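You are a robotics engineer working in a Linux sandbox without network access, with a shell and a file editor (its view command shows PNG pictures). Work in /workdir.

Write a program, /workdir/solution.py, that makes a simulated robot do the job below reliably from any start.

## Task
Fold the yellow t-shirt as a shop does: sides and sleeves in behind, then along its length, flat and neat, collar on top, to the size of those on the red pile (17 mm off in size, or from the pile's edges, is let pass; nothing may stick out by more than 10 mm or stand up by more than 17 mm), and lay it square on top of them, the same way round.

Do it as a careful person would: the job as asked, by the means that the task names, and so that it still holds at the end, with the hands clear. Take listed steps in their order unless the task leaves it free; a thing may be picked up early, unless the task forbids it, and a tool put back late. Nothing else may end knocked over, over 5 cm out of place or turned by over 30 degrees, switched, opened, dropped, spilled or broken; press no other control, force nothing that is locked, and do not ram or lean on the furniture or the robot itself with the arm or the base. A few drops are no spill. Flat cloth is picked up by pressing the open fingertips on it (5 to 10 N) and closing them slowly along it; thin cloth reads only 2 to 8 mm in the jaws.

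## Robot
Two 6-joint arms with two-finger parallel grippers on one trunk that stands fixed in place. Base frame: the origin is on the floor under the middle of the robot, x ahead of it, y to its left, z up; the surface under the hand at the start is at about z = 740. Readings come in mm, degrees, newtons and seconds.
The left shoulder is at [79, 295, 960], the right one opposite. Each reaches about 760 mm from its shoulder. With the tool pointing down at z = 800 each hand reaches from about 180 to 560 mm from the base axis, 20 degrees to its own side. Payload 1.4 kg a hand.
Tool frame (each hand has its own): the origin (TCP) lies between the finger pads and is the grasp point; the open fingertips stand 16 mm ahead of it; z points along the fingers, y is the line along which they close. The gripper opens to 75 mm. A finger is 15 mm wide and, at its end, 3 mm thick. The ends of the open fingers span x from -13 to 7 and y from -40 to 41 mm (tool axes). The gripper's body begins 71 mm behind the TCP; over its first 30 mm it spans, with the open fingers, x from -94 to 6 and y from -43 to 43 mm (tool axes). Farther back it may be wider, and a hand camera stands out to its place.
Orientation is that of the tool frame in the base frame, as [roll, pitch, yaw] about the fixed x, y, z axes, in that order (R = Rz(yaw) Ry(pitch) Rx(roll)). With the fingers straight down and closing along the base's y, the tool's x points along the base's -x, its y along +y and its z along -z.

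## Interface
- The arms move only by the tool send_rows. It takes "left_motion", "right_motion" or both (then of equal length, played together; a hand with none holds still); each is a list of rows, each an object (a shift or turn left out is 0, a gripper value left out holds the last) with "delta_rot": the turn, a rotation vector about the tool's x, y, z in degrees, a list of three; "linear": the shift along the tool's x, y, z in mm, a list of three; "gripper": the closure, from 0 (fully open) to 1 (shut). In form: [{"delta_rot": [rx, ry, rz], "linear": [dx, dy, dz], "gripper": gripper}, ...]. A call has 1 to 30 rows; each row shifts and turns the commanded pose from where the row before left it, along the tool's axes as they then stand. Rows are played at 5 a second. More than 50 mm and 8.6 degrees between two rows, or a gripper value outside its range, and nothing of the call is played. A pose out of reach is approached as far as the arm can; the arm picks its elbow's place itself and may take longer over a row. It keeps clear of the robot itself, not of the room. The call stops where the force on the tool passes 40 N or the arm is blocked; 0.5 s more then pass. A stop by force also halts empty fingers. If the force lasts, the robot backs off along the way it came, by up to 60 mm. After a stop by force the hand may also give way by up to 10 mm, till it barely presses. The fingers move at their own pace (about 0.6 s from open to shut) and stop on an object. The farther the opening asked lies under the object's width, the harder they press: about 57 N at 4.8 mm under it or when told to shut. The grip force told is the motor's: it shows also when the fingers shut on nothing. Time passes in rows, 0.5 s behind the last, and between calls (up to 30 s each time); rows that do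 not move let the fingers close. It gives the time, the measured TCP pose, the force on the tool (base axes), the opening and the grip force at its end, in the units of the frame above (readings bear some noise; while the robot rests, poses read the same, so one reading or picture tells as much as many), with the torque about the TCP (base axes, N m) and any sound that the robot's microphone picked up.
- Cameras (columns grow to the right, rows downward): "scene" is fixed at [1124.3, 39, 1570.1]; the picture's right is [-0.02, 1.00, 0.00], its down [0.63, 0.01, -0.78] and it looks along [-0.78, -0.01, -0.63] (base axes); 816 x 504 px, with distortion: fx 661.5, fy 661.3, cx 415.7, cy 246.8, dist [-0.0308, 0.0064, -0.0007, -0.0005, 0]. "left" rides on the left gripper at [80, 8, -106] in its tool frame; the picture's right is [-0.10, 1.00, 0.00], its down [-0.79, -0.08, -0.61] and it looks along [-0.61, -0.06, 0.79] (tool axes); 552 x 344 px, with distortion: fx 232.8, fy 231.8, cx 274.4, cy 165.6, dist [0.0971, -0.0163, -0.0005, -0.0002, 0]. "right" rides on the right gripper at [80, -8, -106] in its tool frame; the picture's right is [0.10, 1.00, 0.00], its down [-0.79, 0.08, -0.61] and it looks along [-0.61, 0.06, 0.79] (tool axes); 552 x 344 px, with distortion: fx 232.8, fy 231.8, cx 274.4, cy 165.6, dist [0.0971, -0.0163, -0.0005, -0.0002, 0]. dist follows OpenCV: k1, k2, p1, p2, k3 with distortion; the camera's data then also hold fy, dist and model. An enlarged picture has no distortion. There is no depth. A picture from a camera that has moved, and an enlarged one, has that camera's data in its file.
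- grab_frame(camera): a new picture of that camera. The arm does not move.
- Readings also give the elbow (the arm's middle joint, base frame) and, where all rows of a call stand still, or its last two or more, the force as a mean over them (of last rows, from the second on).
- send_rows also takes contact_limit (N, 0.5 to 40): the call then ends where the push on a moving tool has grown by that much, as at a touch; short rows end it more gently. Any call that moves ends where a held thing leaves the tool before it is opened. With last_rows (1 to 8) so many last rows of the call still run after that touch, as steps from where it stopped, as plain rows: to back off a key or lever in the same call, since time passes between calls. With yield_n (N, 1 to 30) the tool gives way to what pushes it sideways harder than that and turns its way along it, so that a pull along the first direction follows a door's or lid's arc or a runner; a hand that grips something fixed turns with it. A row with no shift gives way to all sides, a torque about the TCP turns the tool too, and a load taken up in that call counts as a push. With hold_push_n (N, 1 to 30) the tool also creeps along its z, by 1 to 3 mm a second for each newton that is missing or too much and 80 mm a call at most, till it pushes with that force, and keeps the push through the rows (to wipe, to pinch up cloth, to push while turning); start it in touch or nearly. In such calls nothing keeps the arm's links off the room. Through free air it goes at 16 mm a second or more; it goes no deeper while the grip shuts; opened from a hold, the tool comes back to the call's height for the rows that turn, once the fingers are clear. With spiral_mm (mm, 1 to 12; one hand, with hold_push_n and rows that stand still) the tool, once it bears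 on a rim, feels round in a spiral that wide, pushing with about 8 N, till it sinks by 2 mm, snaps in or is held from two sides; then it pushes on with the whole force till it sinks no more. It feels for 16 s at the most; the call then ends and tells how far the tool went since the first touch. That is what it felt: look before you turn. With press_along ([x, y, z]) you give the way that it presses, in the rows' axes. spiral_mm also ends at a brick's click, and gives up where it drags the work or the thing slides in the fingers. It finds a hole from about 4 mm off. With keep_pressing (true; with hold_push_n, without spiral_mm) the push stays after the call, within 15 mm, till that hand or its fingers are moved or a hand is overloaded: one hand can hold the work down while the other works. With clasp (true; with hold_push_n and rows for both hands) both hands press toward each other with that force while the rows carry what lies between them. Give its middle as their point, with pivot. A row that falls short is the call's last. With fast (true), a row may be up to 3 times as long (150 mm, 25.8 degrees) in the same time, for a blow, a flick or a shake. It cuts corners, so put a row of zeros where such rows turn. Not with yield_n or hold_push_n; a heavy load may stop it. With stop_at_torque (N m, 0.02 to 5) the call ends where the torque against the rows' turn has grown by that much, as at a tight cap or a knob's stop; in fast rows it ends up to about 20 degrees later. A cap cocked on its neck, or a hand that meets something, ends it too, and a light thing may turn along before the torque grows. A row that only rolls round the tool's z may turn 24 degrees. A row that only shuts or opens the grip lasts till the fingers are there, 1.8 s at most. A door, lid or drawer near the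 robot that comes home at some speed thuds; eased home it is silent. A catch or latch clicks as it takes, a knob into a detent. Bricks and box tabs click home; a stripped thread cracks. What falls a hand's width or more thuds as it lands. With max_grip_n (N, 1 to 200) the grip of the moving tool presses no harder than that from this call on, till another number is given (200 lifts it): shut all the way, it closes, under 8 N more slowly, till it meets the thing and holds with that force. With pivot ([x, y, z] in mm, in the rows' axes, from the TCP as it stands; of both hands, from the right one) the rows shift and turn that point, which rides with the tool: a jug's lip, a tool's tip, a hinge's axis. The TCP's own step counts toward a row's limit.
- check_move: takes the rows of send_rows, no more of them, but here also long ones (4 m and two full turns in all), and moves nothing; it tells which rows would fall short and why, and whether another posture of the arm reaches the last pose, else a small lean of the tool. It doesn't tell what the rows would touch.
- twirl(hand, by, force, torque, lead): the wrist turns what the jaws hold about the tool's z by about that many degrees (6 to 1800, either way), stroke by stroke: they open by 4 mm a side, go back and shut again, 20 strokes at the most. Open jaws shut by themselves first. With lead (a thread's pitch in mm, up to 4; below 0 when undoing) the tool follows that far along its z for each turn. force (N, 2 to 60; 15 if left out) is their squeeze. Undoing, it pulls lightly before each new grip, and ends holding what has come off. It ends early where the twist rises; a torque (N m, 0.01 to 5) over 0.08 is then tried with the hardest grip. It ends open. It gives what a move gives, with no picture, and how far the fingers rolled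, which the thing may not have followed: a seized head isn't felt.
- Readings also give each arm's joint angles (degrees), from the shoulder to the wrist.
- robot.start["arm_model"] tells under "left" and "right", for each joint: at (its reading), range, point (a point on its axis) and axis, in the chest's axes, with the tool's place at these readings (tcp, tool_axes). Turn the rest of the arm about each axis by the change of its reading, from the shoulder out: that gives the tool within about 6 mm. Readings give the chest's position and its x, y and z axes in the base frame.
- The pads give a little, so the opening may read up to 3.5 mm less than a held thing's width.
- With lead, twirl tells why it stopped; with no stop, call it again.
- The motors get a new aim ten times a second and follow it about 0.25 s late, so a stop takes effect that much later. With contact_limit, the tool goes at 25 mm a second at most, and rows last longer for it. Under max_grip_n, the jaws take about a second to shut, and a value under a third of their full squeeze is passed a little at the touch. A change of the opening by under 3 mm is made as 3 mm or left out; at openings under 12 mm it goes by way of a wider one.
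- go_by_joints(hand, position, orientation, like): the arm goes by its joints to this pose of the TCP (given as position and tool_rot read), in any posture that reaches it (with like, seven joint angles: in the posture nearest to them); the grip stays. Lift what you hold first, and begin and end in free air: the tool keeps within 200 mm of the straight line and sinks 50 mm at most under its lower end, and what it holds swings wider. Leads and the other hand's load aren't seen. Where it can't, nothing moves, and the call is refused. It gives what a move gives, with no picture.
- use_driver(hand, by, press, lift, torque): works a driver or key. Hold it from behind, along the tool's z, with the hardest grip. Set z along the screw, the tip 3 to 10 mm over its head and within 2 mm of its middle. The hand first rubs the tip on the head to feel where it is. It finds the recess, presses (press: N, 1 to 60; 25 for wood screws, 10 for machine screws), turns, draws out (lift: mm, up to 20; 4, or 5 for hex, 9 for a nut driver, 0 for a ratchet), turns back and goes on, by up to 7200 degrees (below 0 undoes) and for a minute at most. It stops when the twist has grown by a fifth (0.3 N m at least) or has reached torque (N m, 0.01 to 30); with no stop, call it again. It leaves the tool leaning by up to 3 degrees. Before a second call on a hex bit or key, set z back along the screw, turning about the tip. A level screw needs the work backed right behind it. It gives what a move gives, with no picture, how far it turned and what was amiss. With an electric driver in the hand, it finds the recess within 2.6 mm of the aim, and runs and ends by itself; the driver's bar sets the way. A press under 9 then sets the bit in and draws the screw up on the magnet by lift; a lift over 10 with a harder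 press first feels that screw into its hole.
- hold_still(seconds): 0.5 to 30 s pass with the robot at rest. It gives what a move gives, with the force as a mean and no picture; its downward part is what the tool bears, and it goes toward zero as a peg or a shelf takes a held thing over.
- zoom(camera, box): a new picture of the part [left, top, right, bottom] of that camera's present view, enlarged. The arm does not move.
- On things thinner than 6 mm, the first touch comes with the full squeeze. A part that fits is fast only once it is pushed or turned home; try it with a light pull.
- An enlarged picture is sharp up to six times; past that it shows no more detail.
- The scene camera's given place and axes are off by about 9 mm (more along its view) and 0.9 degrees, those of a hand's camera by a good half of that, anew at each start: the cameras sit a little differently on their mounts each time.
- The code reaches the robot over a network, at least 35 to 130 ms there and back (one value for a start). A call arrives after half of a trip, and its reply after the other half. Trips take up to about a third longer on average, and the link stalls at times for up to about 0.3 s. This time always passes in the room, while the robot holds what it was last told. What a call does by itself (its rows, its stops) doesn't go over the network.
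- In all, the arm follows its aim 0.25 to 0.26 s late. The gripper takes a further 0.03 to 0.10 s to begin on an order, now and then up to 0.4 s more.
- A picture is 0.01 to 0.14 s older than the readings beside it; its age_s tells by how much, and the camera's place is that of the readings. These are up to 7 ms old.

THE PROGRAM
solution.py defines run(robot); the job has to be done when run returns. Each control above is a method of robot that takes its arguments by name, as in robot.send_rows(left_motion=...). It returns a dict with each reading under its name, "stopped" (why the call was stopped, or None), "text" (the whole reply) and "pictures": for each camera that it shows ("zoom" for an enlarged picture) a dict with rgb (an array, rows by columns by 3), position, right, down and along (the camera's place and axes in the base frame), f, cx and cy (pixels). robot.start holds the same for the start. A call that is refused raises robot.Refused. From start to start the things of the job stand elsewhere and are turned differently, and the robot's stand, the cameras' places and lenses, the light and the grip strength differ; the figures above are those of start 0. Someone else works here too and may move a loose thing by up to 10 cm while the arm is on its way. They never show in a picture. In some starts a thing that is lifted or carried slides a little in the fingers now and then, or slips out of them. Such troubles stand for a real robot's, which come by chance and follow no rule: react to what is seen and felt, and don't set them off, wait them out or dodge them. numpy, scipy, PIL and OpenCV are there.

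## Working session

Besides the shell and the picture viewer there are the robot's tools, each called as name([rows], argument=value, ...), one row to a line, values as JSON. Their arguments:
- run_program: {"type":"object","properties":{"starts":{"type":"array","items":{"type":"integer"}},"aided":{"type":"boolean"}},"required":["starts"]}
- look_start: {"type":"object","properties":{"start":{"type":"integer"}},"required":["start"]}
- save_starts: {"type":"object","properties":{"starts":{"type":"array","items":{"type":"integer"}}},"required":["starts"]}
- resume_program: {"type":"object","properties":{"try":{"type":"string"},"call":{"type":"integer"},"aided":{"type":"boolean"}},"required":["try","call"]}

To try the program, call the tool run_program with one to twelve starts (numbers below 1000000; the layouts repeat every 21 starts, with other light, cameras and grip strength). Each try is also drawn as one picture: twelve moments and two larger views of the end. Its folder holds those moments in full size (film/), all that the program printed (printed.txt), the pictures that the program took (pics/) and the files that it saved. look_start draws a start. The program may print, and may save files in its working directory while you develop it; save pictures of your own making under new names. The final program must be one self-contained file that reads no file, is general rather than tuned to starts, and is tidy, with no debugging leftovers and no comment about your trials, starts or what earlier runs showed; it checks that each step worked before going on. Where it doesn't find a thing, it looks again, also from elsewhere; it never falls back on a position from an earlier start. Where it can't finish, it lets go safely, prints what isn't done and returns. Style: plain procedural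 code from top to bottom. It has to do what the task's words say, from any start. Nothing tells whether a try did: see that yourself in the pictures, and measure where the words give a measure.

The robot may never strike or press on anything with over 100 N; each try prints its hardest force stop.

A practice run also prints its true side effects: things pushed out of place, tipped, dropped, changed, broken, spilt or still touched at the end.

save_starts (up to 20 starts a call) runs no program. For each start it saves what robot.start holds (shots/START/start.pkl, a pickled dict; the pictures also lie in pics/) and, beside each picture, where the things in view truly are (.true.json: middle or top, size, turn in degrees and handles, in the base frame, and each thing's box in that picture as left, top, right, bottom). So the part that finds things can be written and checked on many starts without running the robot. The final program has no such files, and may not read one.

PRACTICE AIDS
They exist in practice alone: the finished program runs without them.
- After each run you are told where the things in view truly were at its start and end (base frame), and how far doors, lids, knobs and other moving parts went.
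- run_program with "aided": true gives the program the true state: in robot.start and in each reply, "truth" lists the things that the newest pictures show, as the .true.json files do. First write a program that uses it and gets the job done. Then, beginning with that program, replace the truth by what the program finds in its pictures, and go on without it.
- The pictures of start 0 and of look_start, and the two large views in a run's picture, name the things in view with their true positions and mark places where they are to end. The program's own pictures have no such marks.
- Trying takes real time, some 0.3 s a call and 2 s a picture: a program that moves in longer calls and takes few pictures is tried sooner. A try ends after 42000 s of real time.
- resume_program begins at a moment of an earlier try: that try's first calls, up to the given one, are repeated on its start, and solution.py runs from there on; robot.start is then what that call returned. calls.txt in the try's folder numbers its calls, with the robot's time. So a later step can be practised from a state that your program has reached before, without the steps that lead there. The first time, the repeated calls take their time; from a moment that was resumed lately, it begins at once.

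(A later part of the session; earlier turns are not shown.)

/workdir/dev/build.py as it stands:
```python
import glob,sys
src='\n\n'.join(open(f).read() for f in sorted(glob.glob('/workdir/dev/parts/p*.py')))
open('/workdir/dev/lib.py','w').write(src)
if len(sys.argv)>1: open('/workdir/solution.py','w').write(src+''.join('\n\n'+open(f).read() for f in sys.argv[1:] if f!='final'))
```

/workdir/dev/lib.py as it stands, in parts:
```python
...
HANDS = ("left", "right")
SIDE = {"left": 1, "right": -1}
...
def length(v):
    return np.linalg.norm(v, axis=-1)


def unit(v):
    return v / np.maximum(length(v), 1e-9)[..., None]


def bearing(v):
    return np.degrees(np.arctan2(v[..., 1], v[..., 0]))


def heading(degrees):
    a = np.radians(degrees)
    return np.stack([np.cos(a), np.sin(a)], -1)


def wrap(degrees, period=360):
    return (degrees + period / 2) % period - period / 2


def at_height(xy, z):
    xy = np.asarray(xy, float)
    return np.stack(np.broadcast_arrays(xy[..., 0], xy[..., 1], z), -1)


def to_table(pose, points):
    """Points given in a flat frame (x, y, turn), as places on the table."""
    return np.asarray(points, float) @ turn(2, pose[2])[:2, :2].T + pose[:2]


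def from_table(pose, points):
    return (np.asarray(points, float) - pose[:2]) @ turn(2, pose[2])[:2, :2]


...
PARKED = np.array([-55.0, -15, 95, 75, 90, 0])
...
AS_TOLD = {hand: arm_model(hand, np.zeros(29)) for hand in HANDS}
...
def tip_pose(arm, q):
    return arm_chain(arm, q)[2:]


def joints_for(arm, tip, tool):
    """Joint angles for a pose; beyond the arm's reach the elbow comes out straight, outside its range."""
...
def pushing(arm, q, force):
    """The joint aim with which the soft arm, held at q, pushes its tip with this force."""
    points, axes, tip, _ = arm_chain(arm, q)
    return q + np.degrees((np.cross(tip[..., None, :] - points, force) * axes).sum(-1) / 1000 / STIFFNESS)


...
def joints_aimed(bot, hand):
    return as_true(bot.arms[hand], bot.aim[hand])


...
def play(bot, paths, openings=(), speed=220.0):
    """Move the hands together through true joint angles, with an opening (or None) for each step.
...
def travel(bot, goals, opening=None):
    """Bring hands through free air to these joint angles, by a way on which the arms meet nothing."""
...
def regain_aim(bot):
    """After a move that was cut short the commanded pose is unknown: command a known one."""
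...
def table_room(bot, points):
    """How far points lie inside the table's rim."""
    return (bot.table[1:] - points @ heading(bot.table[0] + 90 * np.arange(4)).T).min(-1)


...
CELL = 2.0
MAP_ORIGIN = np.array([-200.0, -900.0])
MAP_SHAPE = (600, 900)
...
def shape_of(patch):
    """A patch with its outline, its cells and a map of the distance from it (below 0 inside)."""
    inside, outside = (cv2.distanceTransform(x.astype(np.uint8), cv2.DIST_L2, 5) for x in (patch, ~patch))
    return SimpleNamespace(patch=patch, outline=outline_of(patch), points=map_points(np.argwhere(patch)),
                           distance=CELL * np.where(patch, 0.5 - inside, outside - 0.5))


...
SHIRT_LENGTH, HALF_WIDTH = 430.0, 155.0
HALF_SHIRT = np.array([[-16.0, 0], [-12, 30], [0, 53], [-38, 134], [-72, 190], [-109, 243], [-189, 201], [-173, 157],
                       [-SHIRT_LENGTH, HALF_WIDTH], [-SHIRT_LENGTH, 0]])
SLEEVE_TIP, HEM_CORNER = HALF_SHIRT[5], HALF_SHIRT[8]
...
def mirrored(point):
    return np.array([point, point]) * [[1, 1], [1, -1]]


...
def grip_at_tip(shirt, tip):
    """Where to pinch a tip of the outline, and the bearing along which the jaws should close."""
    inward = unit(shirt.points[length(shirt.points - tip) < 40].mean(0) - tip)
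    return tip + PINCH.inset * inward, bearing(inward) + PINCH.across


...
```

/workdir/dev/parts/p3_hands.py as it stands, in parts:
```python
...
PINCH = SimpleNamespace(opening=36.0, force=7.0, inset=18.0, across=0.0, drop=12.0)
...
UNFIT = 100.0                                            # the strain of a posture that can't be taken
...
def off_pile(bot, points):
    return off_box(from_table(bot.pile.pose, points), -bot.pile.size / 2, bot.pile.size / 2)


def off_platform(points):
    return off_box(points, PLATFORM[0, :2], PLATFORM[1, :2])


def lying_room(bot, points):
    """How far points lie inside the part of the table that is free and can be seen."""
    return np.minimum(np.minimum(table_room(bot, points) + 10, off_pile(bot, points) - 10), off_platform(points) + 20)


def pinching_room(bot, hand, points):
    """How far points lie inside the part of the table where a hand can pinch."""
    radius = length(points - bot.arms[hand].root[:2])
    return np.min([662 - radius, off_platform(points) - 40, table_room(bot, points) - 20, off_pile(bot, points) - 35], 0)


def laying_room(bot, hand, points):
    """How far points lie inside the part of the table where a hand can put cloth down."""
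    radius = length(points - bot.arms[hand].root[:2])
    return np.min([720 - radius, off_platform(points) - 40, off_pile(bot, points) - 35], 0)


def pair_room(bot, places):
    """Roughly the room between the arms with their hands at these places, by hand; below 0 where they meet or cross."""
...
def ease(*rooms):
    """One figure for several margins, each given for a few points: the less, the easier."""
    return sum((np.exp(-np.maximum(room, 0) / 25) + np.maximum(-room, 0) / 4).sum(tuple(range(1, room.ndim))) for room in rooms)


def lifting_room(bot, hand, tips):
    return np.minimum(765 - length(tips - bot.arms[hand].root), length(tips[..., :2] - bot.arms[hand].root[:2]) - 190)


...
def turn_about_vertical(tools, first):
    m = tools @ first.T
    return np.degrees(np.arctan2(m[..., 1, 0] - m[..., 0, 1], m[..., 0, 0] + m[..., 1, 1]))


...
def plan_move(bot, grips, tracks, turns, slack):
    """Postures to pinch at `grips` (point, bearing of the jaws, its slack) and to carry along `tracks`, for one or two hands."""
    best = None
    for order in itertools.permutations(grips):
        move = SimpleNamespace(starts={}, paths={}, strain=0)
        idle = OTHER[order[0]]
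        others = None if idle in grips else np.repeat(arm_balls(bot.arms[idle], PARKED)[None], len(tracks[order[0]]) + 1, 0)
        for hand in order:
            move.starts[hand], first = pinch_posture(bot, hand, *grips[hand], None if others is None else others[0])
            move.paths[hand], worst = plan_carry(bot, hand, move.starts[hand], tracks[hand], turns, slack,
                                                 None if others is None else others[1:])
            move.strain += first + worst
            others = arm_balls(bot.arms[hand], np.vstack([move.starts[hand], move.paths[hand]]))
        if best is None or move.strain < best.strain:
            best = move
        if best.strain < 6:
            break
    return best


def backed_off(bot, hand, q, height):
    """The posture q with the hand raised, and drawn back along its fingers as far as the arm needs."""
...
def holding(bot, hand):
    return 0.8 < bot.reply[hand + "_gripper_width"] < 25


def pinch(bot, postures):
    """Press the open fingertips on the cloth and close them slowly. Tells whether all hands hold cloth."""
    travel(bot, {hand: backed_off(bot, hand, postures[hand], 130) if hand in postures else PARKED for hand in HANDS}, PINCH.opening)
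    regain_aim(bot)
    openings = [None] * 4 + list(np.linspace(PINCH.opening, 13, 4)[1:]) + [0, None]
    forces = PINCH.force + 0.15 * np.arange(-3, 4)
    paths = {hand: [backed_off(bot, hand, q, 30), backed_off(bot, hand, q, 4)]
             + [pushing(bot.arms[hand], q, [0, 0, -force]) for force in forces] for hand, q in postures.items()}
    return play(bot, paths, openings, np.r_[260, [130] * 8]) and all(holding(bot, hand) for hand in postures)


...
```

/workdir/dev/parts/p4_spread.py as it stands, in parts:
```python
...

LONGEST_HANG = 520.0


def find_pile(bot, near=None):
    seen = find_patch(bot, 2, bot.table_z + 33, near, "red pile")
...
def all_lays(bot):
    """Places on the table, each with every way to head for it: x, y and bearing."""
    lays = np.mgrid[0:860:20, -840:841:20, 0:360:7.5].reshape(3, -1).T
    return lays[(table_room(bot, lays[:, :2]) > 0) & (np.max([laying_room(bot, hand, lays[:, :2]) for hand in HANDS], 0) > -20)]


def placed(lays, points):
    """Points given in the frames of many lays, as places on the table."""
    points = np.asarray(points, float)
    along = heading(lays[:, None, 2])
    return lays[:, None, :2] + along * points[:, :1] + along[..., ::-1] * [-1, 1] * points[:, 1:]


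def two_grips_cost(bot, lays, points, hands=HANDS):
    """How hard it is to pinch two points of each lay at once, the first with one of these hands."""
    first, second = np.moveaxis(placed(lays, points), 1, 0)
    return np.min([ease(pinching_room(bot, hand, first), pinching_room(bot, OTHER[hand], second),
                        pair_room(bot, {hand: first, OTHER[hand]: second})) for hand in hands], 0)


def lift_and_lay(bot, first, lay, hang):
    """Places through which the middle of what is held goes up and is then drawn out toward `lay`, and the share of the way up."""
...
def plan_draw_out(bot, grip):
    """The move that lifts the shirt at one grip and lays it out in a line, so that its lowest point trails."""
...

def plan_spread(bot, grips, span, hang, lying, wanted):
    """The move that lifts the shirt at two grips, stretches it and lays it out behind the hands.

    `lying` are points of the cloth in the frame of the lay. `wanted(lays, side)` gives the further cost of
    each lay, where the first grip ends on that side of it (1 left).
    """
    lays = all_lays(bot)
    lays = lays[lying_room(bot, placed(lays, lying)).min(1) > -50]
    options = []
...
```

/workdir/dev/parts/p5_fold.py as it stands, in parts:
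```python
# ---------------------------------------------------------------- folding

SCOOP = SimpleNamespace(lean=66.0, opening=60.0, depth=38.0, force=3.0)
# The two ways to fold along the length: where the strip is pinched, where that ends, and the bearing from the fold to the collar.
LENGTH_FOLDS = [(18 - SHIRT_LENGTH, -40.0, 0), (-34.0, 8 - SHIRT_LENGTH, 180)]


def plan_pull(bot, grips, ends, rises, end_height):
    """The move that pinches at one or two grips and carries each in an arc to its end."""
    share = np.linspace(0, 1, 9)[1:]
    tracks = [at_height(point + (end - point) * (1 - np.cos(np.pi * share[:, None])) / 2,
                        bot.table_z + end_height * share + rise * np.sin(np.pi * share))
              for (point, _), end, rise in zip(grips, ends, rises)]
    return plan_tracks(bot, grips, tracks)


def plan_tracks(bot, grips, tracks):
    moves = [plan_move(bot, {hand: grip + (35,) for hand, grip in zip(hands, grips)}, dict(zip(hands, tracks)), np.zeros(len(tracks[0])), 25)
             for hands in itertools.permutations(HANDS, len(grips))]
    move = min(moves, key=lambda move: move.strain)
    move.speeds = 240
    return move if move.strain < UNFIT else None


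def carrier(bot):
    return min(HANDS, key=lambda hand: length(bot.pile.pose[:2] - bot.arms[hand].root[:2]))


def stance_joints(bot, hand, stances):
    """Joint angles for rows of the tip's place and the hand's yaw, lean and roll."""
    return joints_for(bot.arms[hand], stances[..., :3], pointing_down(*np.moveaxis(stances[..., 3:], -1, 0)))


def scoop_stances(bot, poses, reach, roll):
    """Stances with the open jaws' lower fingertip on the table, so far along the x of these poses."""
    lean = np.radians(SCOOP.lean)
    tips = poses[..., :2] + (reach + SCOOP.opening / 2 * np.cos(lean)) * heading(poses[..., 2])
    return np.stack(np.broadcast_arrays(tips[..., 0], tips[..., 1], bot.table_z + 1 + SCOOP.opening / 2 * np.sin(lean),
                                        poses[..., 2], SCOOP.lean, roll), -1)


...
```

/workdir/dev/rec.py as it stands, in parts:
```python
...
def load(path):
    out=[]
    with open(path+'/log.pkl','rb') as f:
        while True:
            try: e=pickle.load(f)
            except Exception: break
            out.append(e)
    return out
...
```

View /workdir/view/a.png

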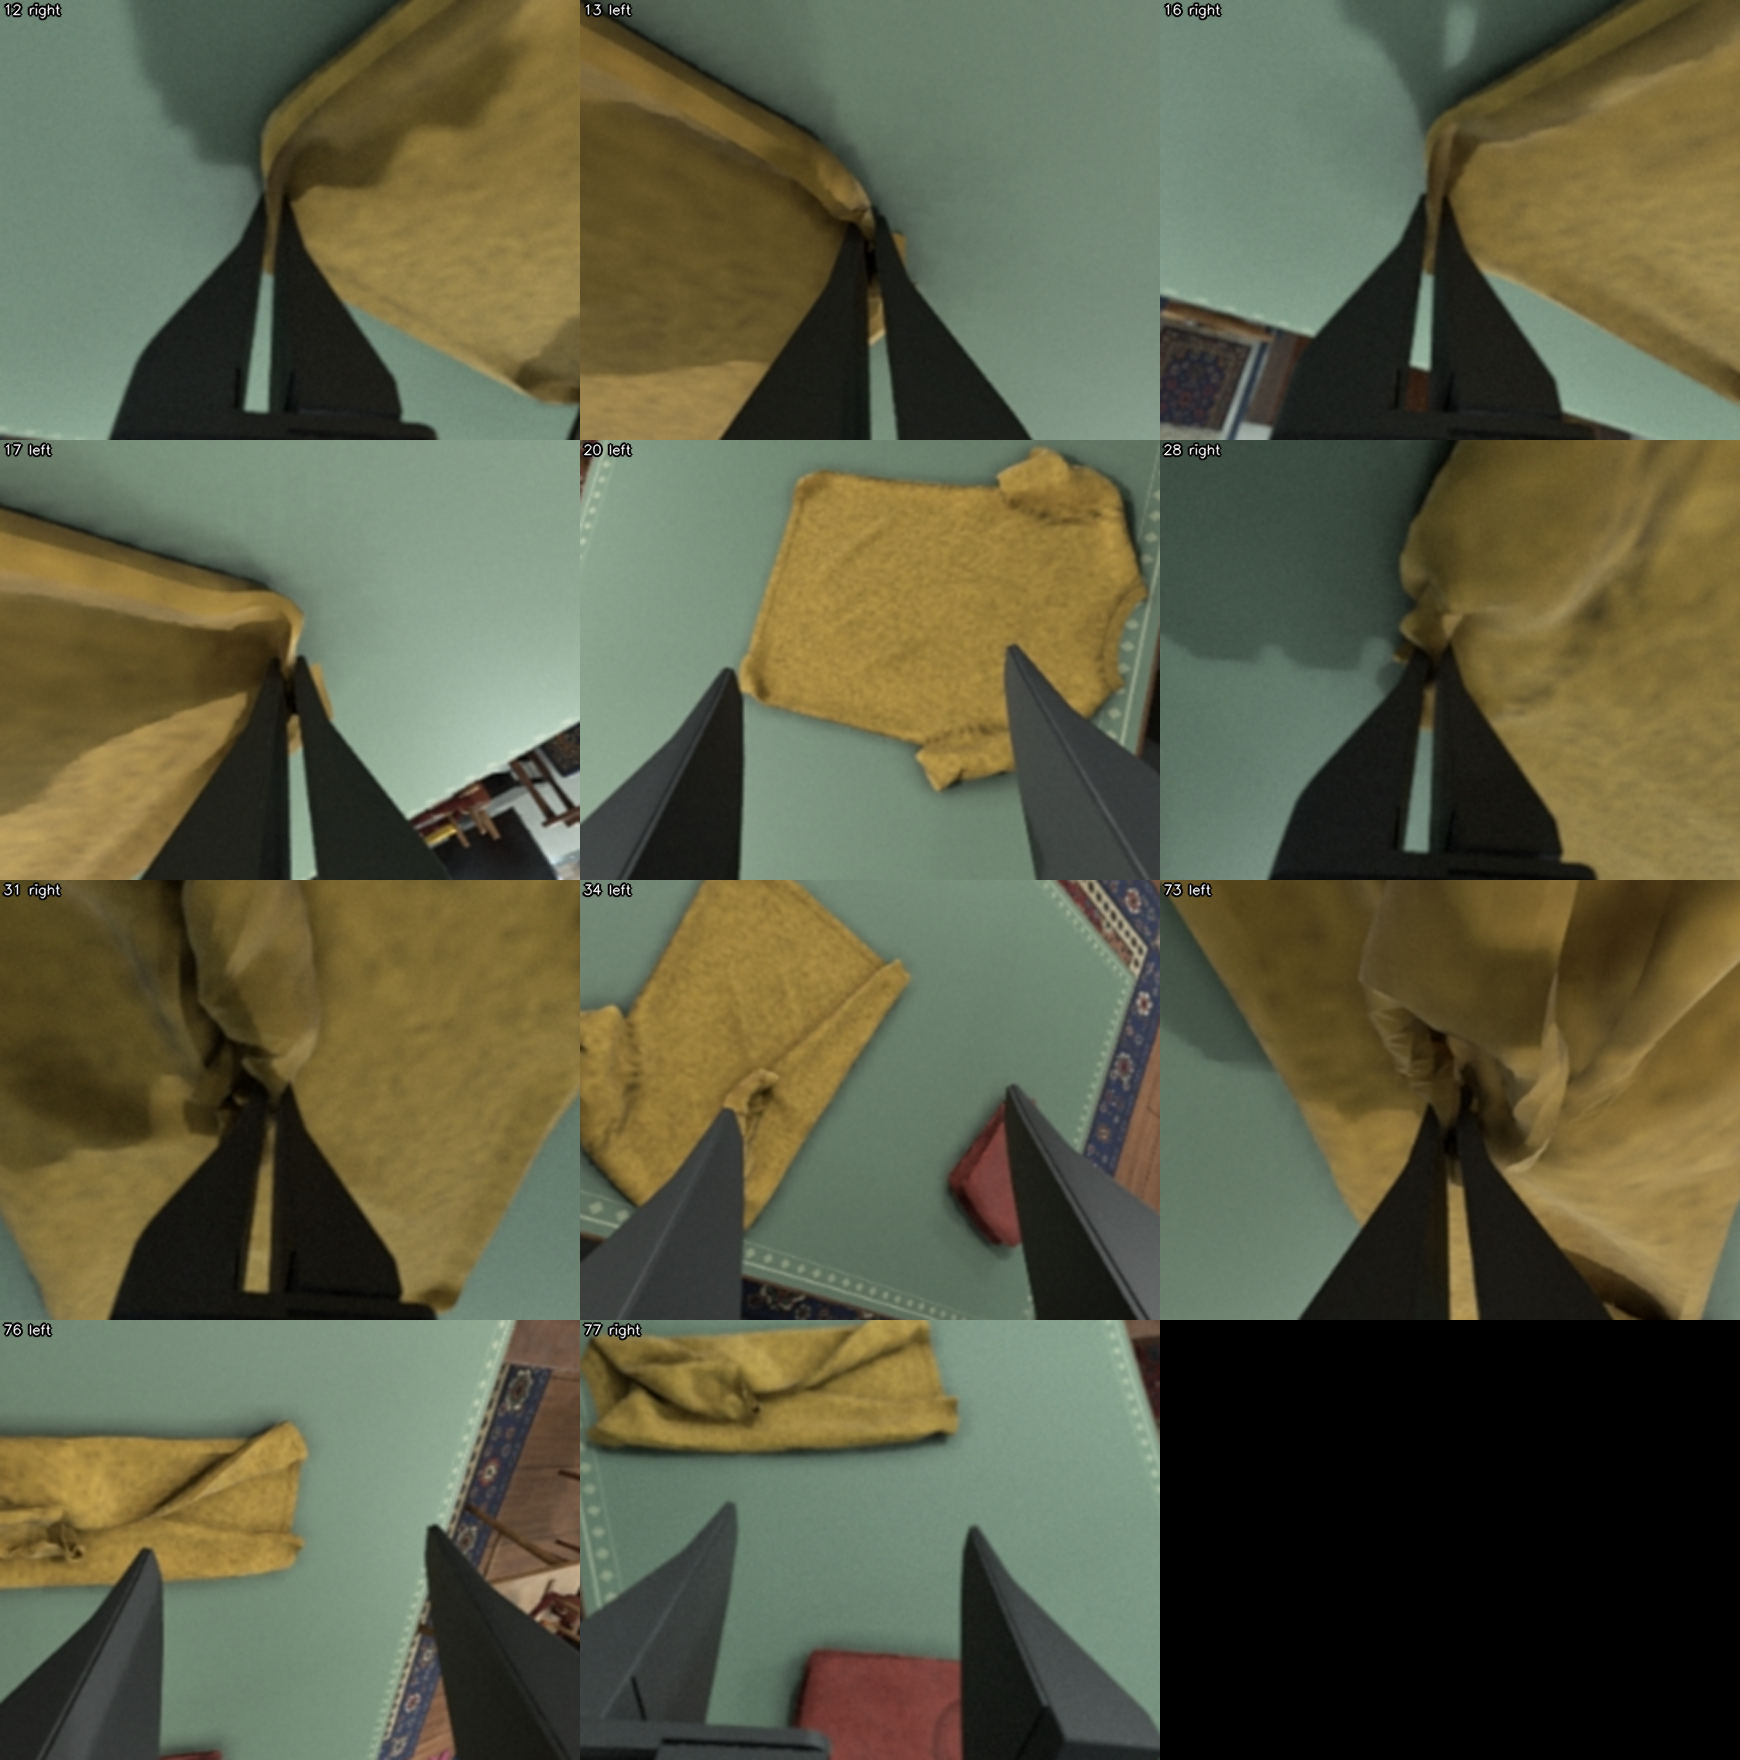

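View /workdir/runs/009_start1/film.png

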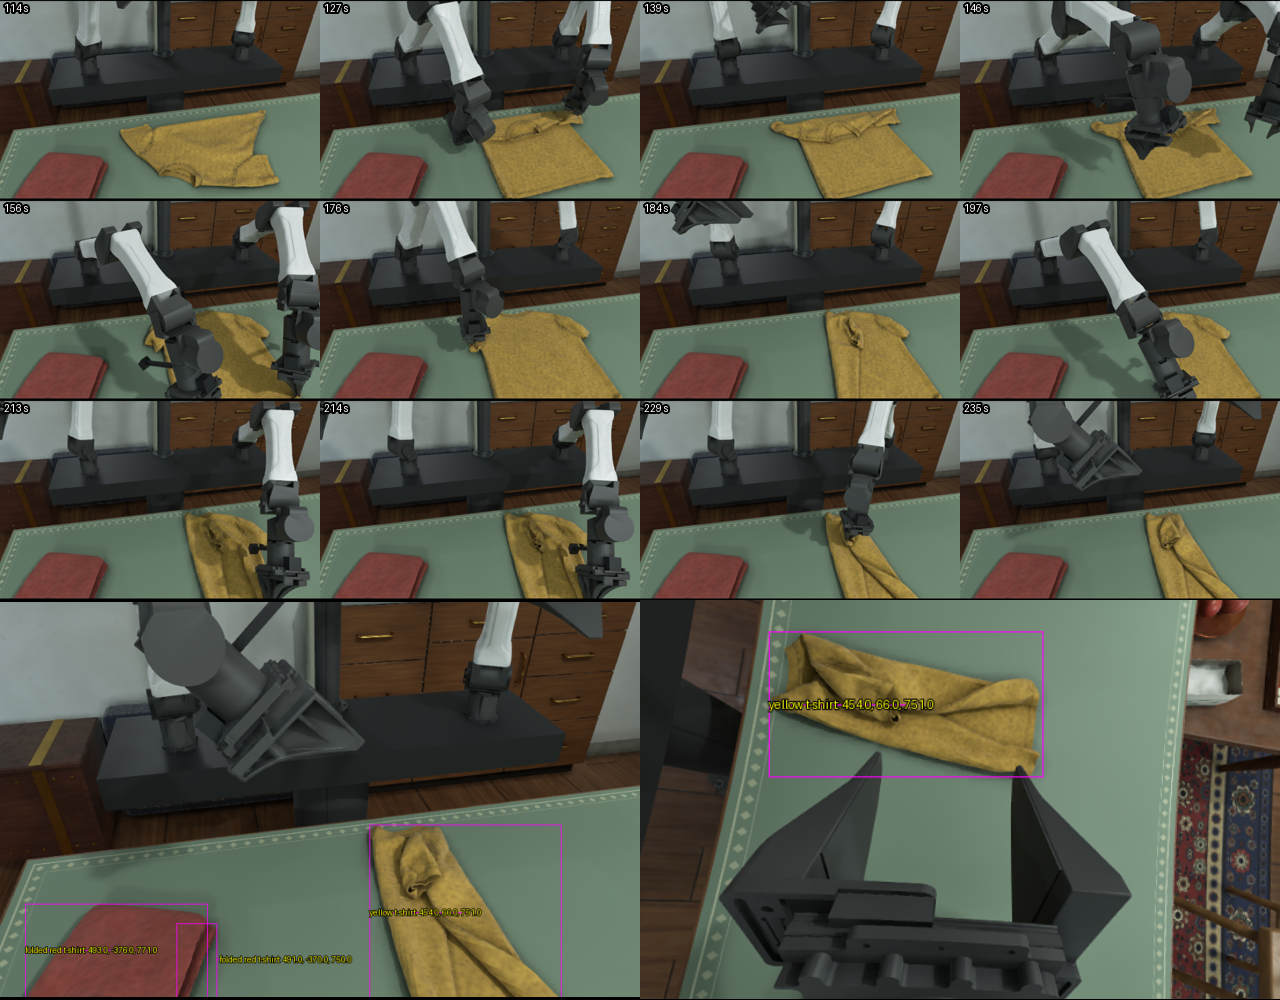

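```bash
cd /workdir/dev; cp -r parts parts_old1; python3 - <<'E'
import re
p=open('parts/p3_hands.py').read()
p=p.replace('''def pinching_room(bot, hand, points):
    """How far points lie inside the part of the table where a hand can pinch."""
    radius = length(points - bot.arms[hand].root[:2])
    return np.min([662 - radius, off_platform(points) - 40, table_room(bot, points) - 20, off_pile(bot, points) - 35], 0)
''','''def pinching_room(bot, hand, points, jaws=None):
    """How far points lie inside the part of the table where a hand can pinch, with its jaws along any bearing or a given one."""
    way = points - bot.arms[hand].root[:2]
    reach = 662 if jaws is None else 545 + 117 * np.abs(wrap(bearing(way) - jaws, 180)) / 90
    return np.min([reach - length(way), off_platform(points) - 40, table_room(bot, points) - 20, off_pile(bot, points) - 35], 0)
''')
a=p.index('def pinch(bot')
p=p[:a]+'''def shifted(bot, hand, q, shift):
    tip, tool = tip_pose(bot.arms[hand], q)
    return joints_for(bot.arms[hand], tip + shift, tool)


def pinch(bot, postures, opening, inward=None):
    """Press the open fingertips on the cloth and close them slowly. Tells whether all hands hold cloth.

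    With `inward`, the finger on that side stays where it is, so that the cloth behind it isn't dragged.
    """
    travel(bot, {hand: backed_off(bot, hand, postures[hand], 130) if hand in postures else PARKED for hand in HANDS}, opening)
    regain_aim(bot)
    openings = [None] * 4 + list(np.linspace(opening, 13, 4)[1:]) + [0, None]
    closed = np.r_[0, 0, opening - np.linspace(opening, 13, 4)[1:], opening - 4, opening - 4]
    forces = PINCH.force + 0.15 * np.arange(-3, 4)
    paths = {}
    for hand, q in postures.items():
        jaws = tip_pose(bot.arms[hand], q)[1][:, 1]
        slide = np.zeros(3) if inward is None else jaws * (jaws[:2] @ inward) / 2
        paths[hand] = [backed_off(bot, hand, q, 30), backed_off(bot, hand, q, 4)] + [
            pushing(bot.arms[hand], shifted(bot, hand, q, slide * gone), [0, 0, -force]) for force, gone in zip(forces, closed)]
    return play(bot, paths, openings, np.r_[260, [130] * 8]) and all(holding(bot, hand) for hand in postures)


def let_go(bot, hands):
    """Open the fingers and lift the hands off the cloth."""
    postures = {hand: joints_aimed(bot, hand) for hand in hands}
    play(bot, {hand: [backed_off(bot, hand, q, height) for height in (0.5, 1, 25, 80, 160)] for hand, q in postures.items()},
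         [40], np.array([150, 150, 150, 300, 450]))


def carry_out(bot, move):
    """Pinch, carry and let go. Tells whether the cloth stayed in the fingers all the way."""
    done = (pinch(bot, move.starts, move.opening) and play(bot, move.paths, speed=move.speeds)
            and all(holding(bot, hand) for hand in move.paths))
    let_go(bot, move.paths)
    return done
'''
p=p.replace("move = SimpleNamespace(starts={}, paths={}, strain=0)","move = SimpleNamespace(starts={}, paths={}, strain=0, opening=PINCH.opening)")
open('parts/p3_hands.py','w').write(p)

p=open('parts/p4_spread.py').read()
a=p.index('def plan_spread')
p=p[:a]+'''def plan_spread(bot, grips, span, hang, lying, wanted, then=None):
    """The move that lifts the shirt at two grips, stretches it and lays it out behind the hands.

    `lying` are points of the cloth in the frame of a lay in which the first grip ends on the left.
    `wanted(lays, side)` gives the further cost of each lay, where the first grip ends on that side (1 left).
    `then(lay, side)` may give tracks along which the two hands go on.
    """
    options = []
    for side in (1, -1):
        lays = all_lays(bot)
        rooms = lying_room(bot, placed(lays, lying * [1, side]))
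        lays, rooms = lays[rooms.min(1) > -50], rooms[rooms.min(1) > -50]
        ends, tops = (placed(lays, mirrored([x, side * span / 2])) for x in (0, 10 - hang))
        common = ease(rooms, off_platform(tops) - 25) + wanted(lays, side)
        for hands in (HANDS, HANDS[::-1]):
            ahead = 90 * SIDE[hands[0]]
            swing = wrap(lays[:, 2] + 90 * side - ahead) - wrap(bearing(grips[0][0] - grips[1][0]) - ahead)
            cost = common + 0.5 * (swing / 120) ** 2
            for places in ([grip[0][None] for grip in grips], np.moveaxis(tops, 1, 0), np.moveaxis(ends, 1, 0)):
                cost = cost + ease(pair_room(bot, dict(zip(hands, places))))
            for i, hand in enumerate(hands):
                cost = cost + ease(pinching_room(bot, hand, grips[i][0][None]) + 10, laying_room(bot, hand, ends[:, i]),
                                   lifting_room(bot, hand, at_height(tops[:, i], bot.table_z + hang + 15)) + 10)
            options += [(cost[i], hands, side, lays[i], swing[i]) for i in np.argsort(cost)[:60:15]]
    for cost, hands, side, lay, swing in sorted(options, key=lambda option: option[0])[:6]:
        apart = grips[0][0] - grips[1][0]
        middles, share = lift_and_lay(bot, (grips[0][0] + grips[1][0]) / 2, lay, hang)
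        halves = at_height(heading(bearing(apart) + swing * share) * (span * share + length(apart) * (1 - share))[:, None] / 2, 0)
        tracks = np.array([middles + halves, middles - halves])
        further = then and then(lay, side)
        if further is not None:
            tracks = np.concatenate([tracks, further], 1)
        extra = tracks.shape[1] - len(share)
        move = plan_move(bot, {hand: grip + (50,) for hand, grip in zip(hands, grips)}, dict(zip(hands, tracks)),
                         swing * np.r_[share, np.ones(extra)], 70)
        if move.strain < UNFIT:
            move.lay, move.side, move.lying, move.cost, move.folds = lay, side, to_table(lay, lying * [1, side]), cost, extra > 0
            move.speeds = np.r_[150, [380] * 6, [330] * 5, 200, 200, [220] * extra]
            return move


def plan_by_ends(bot, shirt, ends):
    """Spread a shirt that lies in a line by its two ends, of which the first is taken for a cuff."""
    span = length(ends[0] - ends[1]) - 2 * PINCH.inset + 30
    lying = np.array([[x, y] for x, half in ((10, 250), (-160, 200), (-310, 140)) for y in (half, -half)], float)

    def wanted(lays, side):
        return sum(share * two_grips_cost(bot, lays, [[0, way * span / 2], [-285, way * 125]]) for share, way in ((0.75, -side), (0.25, side)))

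    return plan_spread(bot, [grip_at_tip(shirt, end) for end in ends], span, 320, lying, wanted)


def plan_by_side(bot, shirt, tips, side, face_up):
    """Lay the shirt out flat by the sleeve tip and hem corner on one side (1 left, seen toward the collar).

    If it comes to lie face down, that side is folded in before the hands let go.
    """
    frame = np.r_[SIDE_GRIPS.mean(0), bearing(SIDE_GRIPS[0] - SIDE_GRIPS[1]) + 90]
    span = length(SIDE_GRIPS[0] - SIDE_GRIPS[1]) + 5

    def in_lay(points):
        return from_table(frame, points) * [1, -1] + [LOOP, 0]

    def poses_of(lays, way):
        origin, ahead = np.moveaxis(placed(lays, in_lay([[0, 0], [1, 0]]) * [1, way]), 1, 0)
        return np.c_[origin, bearing(ahead - origin)]

    def face_down(way):
        return face_up is not None and face_up == (way == side)

    def wanted(lays, way):
        poses = poses_of(lays, way)
        again = [two_grips_cost(bot, poses, SIDE_GRIPS * [1, y]) for y in (way, -way)]
        if face_down(way):
            return folding_cost(bot, poses, [way] if bot.fold_back else [1, -1]) + 0.1 * again[0]
        return 8 + np.minimum(*again)

    def then(lay, way):
        if face_down(way) and bot.fold_back:
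            pose = poses_of(lay[None], way)[0]
            starts = to_table(lay, mirrored([0, way * span / 2]))
            ends = to_table(pose, from_table(pose, starts) * [1, -1] + [0, -way * 2 * SIDE_FOLD])
            return [arc(bot, start, end, PINCH.drop) for start, end in zip(starts, ends)]

    lying = in_lay(np.vstack([mirrored(point) for point in HALF_SHIRT[[2, 5, 8]]]))
    move = plan_spread(bot, [grip_at_tip(shirt, tip) for tip in tips], span, -lying[:, 0].min(), lying, wanted, then)
    if move:
        move.pose = poses_of(move.lay[None], move.side)[0]
    return move
'''
p=p.replace('''LONGEST_HANG = 520.0
''','''LONGEST_HANG = 520.0
SIDE_GRIPS = np.array([SLEEVE_TIP - [4, 17], HEM_CORNER + [13, -13]])
LOOP = 20.0                                              # pinched cloth comes to lie so far beyond the hand that lays it
''')
open('parts/p4_spread.py','w').write(p)

open('parts/p5_fold.py','w').write('''# ---------------------------------------------------------------- folding

FOLDED = np.array([222.0, 185.0])
SIDE_FOLD = FOLDED[1] / 2 + 4                            # the hand's way is mirrored about a line so far from the middle
CUFF_GRIP = np.array([-143.0, 209.0])
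FOLD_GRIP = SimpleNamespace(inset=6.0, opening=44.0, hang=195.0, beyond=22.0)


def arc(bot, start, end, first_height=0.0, last_height=16.0):
    """A flat arc that turns a flap over without pulling at the cloth that lies."""
    share = np.linspace(0, 1, 9)[1:]
    heights = first_height + (last_height - first_height) * share + (10 + 0.3 * length(end - start)) * np.sin(np.pi * share)
    return at_height(start + (end - start) * (1 - np.cos(np.pi * share[:, None])) / 2, bot.table_z + heights)


def plan_pull(bot, grips, ends, last_height=16.0):
    """The move that pinches at one or two grips and turns the cloth over to these ends; None if no arm can."""
    tracks = [arc(bot, grip[0], end, 0, last_height) for grip, end in zip(grips, ends)]
    moves = [plan_move(bot, {hand: grip + (35,) for hand, grip in zip(hands, grips)}, dict(zip(hands, tracks)), np.zeros(len(tracks[0])), 25)
             for hands in itertools.permutations(HANDS, len(grips))]
    move = min(moves, key=lambda move: move.strain)
    move.speeds, move.way = 220, unit(ends[0] - grips[0][0])
    return move if move.strain < UNFIT else None


def carrier(bot):
    return min(HANDS, key=lambda hand: length(bot.pile.pose[:2] - bot.arms[hand].root[:2]))


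def folding_cost(bot, poses, sides):
    """How hard it is to fold these sides of a shirt that lies face down at these poses, then its length, and to pick it up."""
    def pull_cost(start, end):
        start, end = np.moveaxis(placed(poses, [start, end]), 1, 0)
        return np.min([ease(pinching_room(bot, hand, start), laying_room(bot, hand, end)) for hand in HANDS], 0)

    cost = sum(pull_cost(CUFF_GRIP * [1, side], [CUFF_GRIP[0], side * (2 * SIDE_FOLD - CUFF_GRIP[1])]) for side in sides)
    fold = placed(poses, [[-FOLDED[0], 0]])[:, 0]
    return cost + pull_cost([14 - SHIRT_LENGTH, 0], [-40, 0]) + ease(pinching_room(bot, carrier(bot), fold, poses[:, 2]))


def straight_edge(shirt, pose, side):
    """The folded edge on one side of a pose, as the pose of its point beside the collar; None if it isn't straight."""
    x, y = from_table(pose, shirt.outline).T
    on_edge = (side * y > 20) & (x > 25 - SHIRT_LENGTH) & (x < -45)
    if on_edge.sum() < 40:
        return None
    slope, offset = np.polyfit(x[on_edge], y[on_edge], 1)
    if np.std(y[on_edge] - slope * x[on_edge]) < 8:
        return np.r_[to_table(pose, [0, offset]), pose[2] + np.degrees(np.arctan(slope))]


def plan_onto_pile(bot, fold, turn_over, aim):
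    """The move that takes the folded shirt at its fold (a pose, x toward the collar) and lays that at the pose `aim` on the pile."""
    hand, hang, top = carrier(bot), FOLD_GRIP.hang, bot.pile.top
    root = bot.arms[hand].root[:2]
    grip = to_table(fold, [FOLD_GRIP.inset, 0])
    up = [at_height(to_table(fold, [x, 0]), bot.table_z + z) for x, z in ((10, 25), (40, 90), (85, 165), (125, hang + 30))]
    swing = wrap(aim[2] - fold[2] + 180 * turn_over)
    best = None
    for margin, way in itertools.product((25, -20, -60), sorted([swing, swing - np.sign(swing) * 360], key=abs)):
        down = [at_height(to_table(aim, [FOLD_GRIP.beyond + x, 0]), top + z) for x, z in
                [(hang + margin, hang + 40), (hang + margin, hang), (0.75 * hang + 25, 0.75 * hang), (0.5 * hang + 25, 0.5 * hang),
                 (0.25 * hang + 25, 0.27 * hang), (25, 25), (0, 14)]]
        down[2][:2] = to_table(aim, [FOLD_GRIP.beyond + min(0.75 * hang + 25, hang + margin), 0])
        share = np.linspace(0, 1, 7)[1:-1]
        first, last = up[-1][:2] - root, down[0][:2] - root
        radii = length(first) + (length(last) - length(first)) * share
        across = at_height(root + radii[:, None] * heading(bearing(first) + wrap(bearing(last) - bearing(first)) * share), top + hang + 45)
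        turns = way * np.r_[np.zeros(len(up)), share, np.ones(len(down))]
        move = plan_move(bot, {hand: (grip, fold[2], 8)}, {hand: np.vstack([up, across, down])}, turns, 6)
        twist_left = wrap(turn_about_vertical(*tip_pose(bot.arms[hand], np.array([move.paths[hand][-1], move.starts[hand]]))[1]) - way)
        move.cost = move.strain + (25 - margin) / 25 + (twist_left / 6) ** 2
        if best is None or move.cost < best.cost:
            best = move
        if best.cost < 4:
            break
    best.opening, best.speeds = FOLD_GRIP.opening, np.r_[120, [250] * 3, [300] * 6, 150, [200] * 4, 100]
    return best if best.strain < UNFIT else None
''')
E
python3 build.py
cat > t_feas.py <<'E'
from dbg import *
import pickle
lay=pickle.load(open('/workdir/dev/layouts.pkl','rb'))
def fake(s):
    t=lay[s]['red'][0] if lay[s]['red'] else dict(centre=[720,-101],yaw=-45)
    return SimpleNamespace(arms=AS_TOLD,table=lay[s]['table'],table_z=740.,fold_back=True,pile=SimpleNamespace(pose=np.r_[t['centre'][:2],t['yaw']+90.],size=np.array([220.,184]),top=782.))
def blob(tips):
    p=np.zeros(MAP_SHAPE,'u1'); cv2.fillPoly(p,[np.round((np.array(tips)-MAP_ORIGIN)/CELL)[:,::-1].astype(np.int32)],1); return shape_of(p>0)
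def show(n,m): print(f' {n}:',None if m is None else f'{getattr(m,"lay","")} c{getattr(m,"cost",0):.1f} s{m.strain:.1f}',end=';')
if __name__=='__main__':
  for s in map(int,sys.argv[1:]):
    bot=fake(s); t=time.time(); print(s,end=' ')
    m=plan_draw_out(bot,(np.array(lay[s]['yellow'][:2],float),0.)); show('draw',m)
    if not m: print(); continue
    o=to_table(m.lay,[[15,0],[-200,90],[-480,0],[-200,-90]]); m=plan_by_ends(bot,blob(o),o[[0,2]]); show('ends',m)
    if not m: print(); continue
    o=to_table(m.lay,np.array([[0,255],[0,-255],[-300,-125]])*[1,m.side])
    for face in (True,False):
      for bot.fold_back in (True,False):
        h=plan_by_side(bot,blob(o),o[[2,1]],1,face); show(f'\n     side up={face} back={bot.fold_back}',h)
        if h and face==(h.side==1):
            pose=h.pose; print(' pose',pose,end='')
            for sg in ([h.side] if h.folds else [1,-1]):
                show('sl',plan_pull(bot,[(to_table(pose,CUFF_GRIP*[1,sg]),pose[2]+90)],[to_table(pose,[-143,-17*sg])]))
            show('len',plan_pull(bot,[(to_table(pose,[-416,0]),pose[2])],[to_table(pose,[-40,0])]))
            show('len2',plan_pull(bot,[(to_table(pose,[-416,y]),pose[2]) for y in(68,-68)],[to_table(pose,[-40,y]) for y in (68,-68)]))
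            show('carry',plan_onto_pile(bot,np.r_[to_table(pose,[-222,0]),pose[2]],True,np.r_[to_table(bot.pile.pose,[-110,0]),bot.pile.pose[2]]))
    print('  t',round(time.time()-t),flush=True)
E
(OPENBLAS_NUM_THREADS=1 ./py t_feas.py 1 2 4 5 6 7 8 > /tmp/f1 2>&1 &  OPENBLAS_NUM_THREADS=1 ./py t_feas.py 9 10 12 15 18 20 > /tmp/f2 2>&1; wait); cat /tmp/f1 /tmp/f2
```

```text
1  draw: [500. 440.  90.] c0.1 s0.8; ends: [640.  40.   0.] c0.5 s1.1; 
     side up=True back=True: [700.  40.   0.] c1.3 s1.5; pose [472.1 246.4 105.4] sl:  c0.0 s0.3; len:  c0.0 s0.5; len2:  c0.0 s10.6; carry:  c0.7 s0.7; 
     side up=True back=False: [680.   80.    7.5] c1.8 s2.0; pose [427.1 254.9 112.9] sl:  c0.0 s0.4; sl:  c0.0 s2.0; len:  c0.0 s0.7; len2: None; carry:  c0.7 s0.6; 
     side up=False back=True: [280.   40.  187.5] c1.7 s1.7; pose [479.  274.4  82.1] sl:  c0.0 s4.0; len:  c0.0 s0.5; len2:  c0.0 s3.9; carry:  c0.7 s0.7; 
     side up=False back=False: [280.  80. 180.] c1.9 s3.0; pose [507.9 286.4  74.6] sl:  c0.0 s0.8; sl:  c0.0 s4.8; len:  c0.0 s0.5; len2:  c0.0 s5.3; carry:  c0.8 s0.8;  t 8
2  draw: [460.  580.   82.5] c0.1 s0.5; ends: [620.  120.    7.5] c0.9 s1.6; 
     side up=True back=True: [680.   80.  352.5] c2.4 s2.4; pose [481.  314.4  97.9] sl:  c0.0 s0.4; len:  c0.0 s1.0; len2:  c0.0 s5.5; carry:  c1.2 s1.0; 
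     side up=True back=False: [680. 120.   0.] c3.1 s3.5; pose [452.1 326.4 105.4] sl:  c0.0 s0.5; sl:  c0.0 s2.9; len:  c0.0 s1.2; len2:  c0.0 s4.9; carry:  c1.3 s1.3; 
     side up=False back=True: [280. 120. 180.] c2.5 s2.6; pose [507.9 326.4  74.6] sl:  c0.0 s4.2; len:  c0.0 s0.4; len2:  c0.0 s5.6; carry:  c1.6 s1.6; 
     side up=False back=False: [280. 120. 180.] c2.7 s2.0; pose [507.9 326.4  74.6] sl:  c0.0 s0.8; sl:  c0.0 s4.2; len:  c0.0 s0.4; len2:  c0.0 s5.6; carry:  c1.6 s1.6;  t 8
4  draw: [500. 500.  90.] c0.1 s0.8; ends: [640.  100.    7.5] c0.9 s1.3; 
     side up=True back=True: [700.  40. 345.] c2.7 s2.1; pose [533.3 298.4  90.4] sl:  c0.0 s0.5; len:  c0.0 s1.5; len2: None; carry:  c1.5 s1.5; 
     side up=True back=False: [700.  80.   0.] c3.9 s2.3; pose [472.1 286.4 105.4] sl:  c0.0 s0.4; sl:  c0.0 s4.0; len:  c0.0 s1.2; len2: None; carry:  c1.1 s0.9; 
     side up=False back=True: [300. 100. 180.] c4.0 s2.1; pose [527.9 306.4  74.6] sl:  c0.0 s6.1; len:  c0.0 s0.4; len2:  c0.0 s5.0; carry:  c1.9 s1.7; 
     side up=False back=False: [300. 100. 180.] c4.6 s2.2; pose [527.9 306.4  74.6] sl:  c0.0 s0.6; sl:  c0.0 s6.1; len:  c0.0 s0.4; len2:  c0.0 s5.0; carry:  c1.9 s1.7;  t 8
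5  draw: [400.  220.   97.5] c0.1 s0.7; ends: [640.  20.   0.] c0.4 s1.0; 
     side up=True back=True: [700.  -20.    7.5] c0.9 s1.9; pose [447.1 154.9 112.9] sl:  c0.0 s0.4; len:  c0.0 s0.5; len2: None; carry:  c2.4 s1.9; 
     side up=True back=False: [680.  20.  15.] c1.4 s2.2; pose [406.4 160.4 120.4] sl:  c0.0 s0.4; sl:  c0.0 s1.4; len:  c0.0 s0.5; len2: None; carry:  c2.5 s2.0; 
     side up=False back=True: [280.   40.  187.5] c1.8 s2.3; pose [479.  274.4  82.1] sl:  c0.0 s4.0; len:  c0.0 s0.5; len2:  c0.0 s3.9; carry:  c2.5 s2.0; 
     side up=False back=False: [280.  80. 180.] c2.0 s2.6; pose [507.9 286.4  74.6] sl:  c0.0 s0.8; sl:  c0.0 s4.8; len:  c0.0 s0.5; len2:  c0.0 s5.3; carry:  c2.9 s2.2;  t 9
6  draw: [480. 520.  90.] c0.1 s0.6; ends: [640.  120.    7.5] c1.0 s1.3; 
     side up=True back=True: [700.  40. 345.] c3.1 s2.2; pose [533.3 298.4  90.4] sl:  c0.0 s0.5; len:  c0.0 s1.5; len2: None; carry:  c1.5 s1.5; 
     side up=True back=False: [660.  60.  30.] c3.7 s2.0; pose [359.4 124.8 135.4] sl:  c0.0 s0.4; sl:  c0.0 s0.6; len:  c0.0 s0.9; len2: None; carry:  c0.7 s0.6; 
     side up=False back=True: [300. 100. 180.] c4.2 s2.0; pose [527.9 306.4  74.6] sl:  c0.0 s6.1; len:  c0.0 s0.4; len2:  c0.0 s5.0; carry:  c1.3 s1.3; 
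     side up=False back=False: [300. 100. 180.] c4.8 s2.1; pose [527.9 306.4  74.6] sl:  c0.0 s0.6; sl:  c0.0 s6.1; len:  c0.0 s0.4; len2:  c0.0 s5.0; carry:  c1.3 s1.3;  t 8
7  draw: [420.  500.   97.5] c0.0 s0.6; ends: [660.  40.   0.] c0.6 s1.1; 
     side up=True back=True: [700.  40.   0.] c1.3 s1.8; pose [472.1 246.4 105.4] sl:  c0.0 s0.3; len:  c0.0 s0.5; len2: None; carry:  c0.9 s0.9; 
     side up=True back=False: [680.   80.    7.5] c1.8 s2.2; pose [427.1 254.9 112.9] sl:  c0.0 s0.4; sl:  c0.0 s2.0; len:  c0.0 s0.7; len2: None; carry:  c0.8 s0.8; 
     side up=False back=True: [280.   40.  187.5] c1.8 s1.9; pose [479.  274.4  82.1] sl:  c0.0 s4.0; len:  c0.0 s0.5; len2:  c0.0 s3.9; carry:  c0.8 s0.7; 
     side up=False back=False: [280.  80. 180.] c2.0 s3.2; pose [507.9 286.4  74.6] sl:  c0.0 s0.8; sl:  c0.0 s4.8; len:  c0.0 s0.5; len2:  c0.0 s5.3; carry:  c0.9 s0.9;  t 9
8  draw: [520.  540.   82.5] c0.1 s0.5; ends: [640.  120.    7.5] c1.2 s1.5; 
     side up=True back=True: [700.   80.  352.5] c3.3 s3.5; pose [501.  314.4  97.9] sl:  c0.0 s0.4; len:  c0.0 s1.2; len2: None; carry:  c1.9 s1.8; 
     side up=True back=False: [700. 120.   0.] c4.4 s3.7; pose [472.1 326.4 105.4] sl:  c0.0 s0.4; sl:  c0.0 s3.9; len:  c0.0 s1.2; len2: None; carry:  c1.9 s1.9; 
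     side up=False back=True: [300. 120. 180.] c5.2 s3.1; pose [527.9 326.4  74.6] sl:  c0.0 s5.4; len:  c0.0 s0.4; len2:  c0.0 s4.2; carry:  c2.7 s2.7; 
     side up=False back=False: [300. 120. 180.] c5.8 s3.2; pose [527.9 326.4  74.6] sl:  c0.0 s0.6; sl:  c0.0 s5.4; len:  c0.0 s0.4; len2:  c0.0 s4.2; carry:  c2.7 s2.7;  t 8
9  draw: [480. 500.  90.] c0.0 s0.6; ends: [640.  40.   0.] c0.5 s1.2; 
     side up=True back=True: [700.  40.   0.] c1.3 s1.8; pose [472.1 246.4 105.4] sl:  c0.0 s0.3; len:  c0.0 s0.5; len2:  c0.0 s10.6; carry:  c1.2 s1.0; 
     side up=True back=False: [680.   80.    7.5] c1.9 s2.3; pose [427.1 254.9 112.9] sl:  c0.0 s0.4; sl:  c0.0 s2.0; len:  c0.0 s0.7; len2: None; carry:  c1.2 s1.0; 
     side up=False back=True: [280.   60.  187.5] c1.7 s1.7; pose [479.  294.4  82.1] sl:  c0.0 s4.0; len:  c0.0 s0.6; len2:  c0.0 s4.6; carry:  c1.2 s1.1; 
     side up=False back=False: [280. 100. 180.] c2.0 s2.9; pose [507.9 306.4  74.6] sl:  c0.0 s0.8; sl:  c0.0 s4.4; len:  c0.0 s0.4; len2:  c0.0 s5.6; carry:  c1.6 s1.6;  t 9
10  draw: [440.  460.   97.5] c0.1 s0.7; ends: [640.  100.    7.5] c0.8 s1.3; 
     side up=True back=True: [680.  40. 345.] c2.0 s2.1; pose [513.3 298.4  90.4] sl:  c0.0 s0.5; len:  c0.0 s1.0; len2:  c0.0 s5.2; carry:  c1.4 s0.9; 
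     side up=True back=False: [660.  40.  30.] c2.5 s1.8; pose [359.4 104.8 135.4] sl:  c0.0 s0.5; sl:  c0.0 s0.6; len:  c0.0 s0.8; len2: None; carry:  c0.7 s0.7; 
     side up=False back=True: [280.   60.  187.5] c2.1 s2.2; pose [479.  294.4  82.1] sl:  c0.0 s4.0; len:  c0.0 s0.6; len2:  c0.0 s4.6; carry:  c0.9 s0.8; 
     side up=False back=False: [280. 100. 180.] c2.3 s3.0; pose [507.9 306.4  74.6] sl:  c0.0 s0.8; sl:  c0.0 s4.4; len:  c0.0 s0.4; len2:  c0.0 s5.6; carry:  c1.1 s1.1;  t 8
12  draw: [540.  380.   82.5] c0.1 s0.9; ends: [640.  40.   0.] c0.5 s1.0; 
     side up=True back=True: [700.  20.   0.] c1.0 s1.5; pose [472.1 226.4 105.4] sl:  c0.0 s0.3; len:  c0.0 s0.6; len2:  c0.0 s10.6; carry:  c1.3 s1.1; 
     side up=True back=False: [680.   60.    7.5] c1.6 s1.8; pose [427.1 234.9 112.9] sl:  c0.0 s0.4; sl:  c0.0 s2.2; len:  c0.0 s0.7; len2: None; carry:  c1.4 s1.2; 
     side up=False back=True: [280.  80. 180.] c1.7 s2.8; pose [507.9 286.4  74.6] sl:  c0.0 s4.8; len:  c0.0 s0.5; len2:  c0.0 s5.3; carry:  c1.5 s1.2; 
     side up=False back=False: [280.  80. 180.] c1.9 s2.6; pose [507.9 286.4  74.6] sl:  c0.0 s0.8; sl:  c0.0 s4.8; len:  c0.0 s0.5; len2:  c0.0 s5.3; carry:  c1.5 s1.2;  t 8
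15  draw: [480. 520.  90.] c0.1 s0.6; ends: [640.  120.    7.5] c1.2 s1.3; 
     side up=True back=True: [700.  40. 345.] c2.9 s2.3; pose [533.3 298.4  90.4] sl:  c0.0 s0.5; len:  c0.0 s1.5; len2: None; carry:  c1.6 s1.5; 
     side up=True back=False: [680.   80.  352.5] c4.2 s2.6; pose [481.  314.4  97.9] sl:  c0.0 s0.4; sl:  c0.0 s4.1; len:  c0.0 s1.0; len2:  c0.0 s5.4; carry:  c1.2 s0.9; 
     side up=False back=True: [300. 120. 180.] c4.2 s2.0; pose [527.9 326.4  74.6] sl:  c0.0 s5.4; len:  c0.0 s0.4; len2:  c0.0 s4.2; carry:  c2.3 s2.2; 
     side up=False back=False: [300. 120. 180.] c4.8 s2.1; pose [527.9 326.4  74.6] sl:  c0.0 s0.6; sl:  c0.0 s5.4; len:  c0.0 s0.4; len2:  c0.0 s4.2; carry:  c2.3 s2.2;  t 8
18  draw: [560. 340.  75.] c0.2 s0.9; ends: [660.  20.   0.] c0.5 s1.1; 
     side up=True back=True: [720.   0.   0.] c1.4 s1.8; pose [492.1 206.4 105.4] sl:  c0.0 s0.4; len:  c0.0 s0.7; len2: None; carry:  c10.8 s1.6; 
     side up=True back=False: [700.  60.  15.] c2.5 s1.8; pose [426.4 200.4 120.4] sl:  c0.0 s0.3; sl:  c0.0 s1.8; len:  c0.0 s0.9; len2: None; carry:  c10.8 s1.6; 
     side up=False back=True: [300. 100. 180.] c3.7 s1.6; pose [527.9 306.4  74.6] sl:  c0.0 s6.1; len:  c0.0 s0.4; len2:  c0.0 s5.0; carry:  c8.9 s2.1; 
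     side up=False back=False: [300. 100. 180.] c4.4 s2.7; pose [527.9 306.4  74.6] sl:  c0.0 s0.6; sl:  c0.0 s6.1; len:  c0.0 s0.4; len2:  c0.0 s5.0; carry:  c8.9 s2.1;  t 11
20  draw: [460. 180. 105.] c0.2 s1.1; ends: [680.  20.   0.] c0.8 s1.2; 
     side up=True back=True: [740. -20.   0.] c2.7 s3.0; pose [512.1 186.4 105.4] sl:  c0.0 s0.4; len:  c0.0 s0.7; len2: None; carry:  c2.0 s1.9; 
     side up=True back=False: [720.  20.  15.] c5.9 s2.3; pose [446.4 160.4 120.4] sl:  c0.0 s0.4; sl:  c0.0 s2.8; len:  c0.0 s0.8; len2: None; carry:  c1.9 s1.8; 
     side up=False back=True: [740.   60.  352.5] c10.7 s2.9; 
     side up=False back=False: [740.   60.  352.5] c10.7 s2.9;  t 7
```

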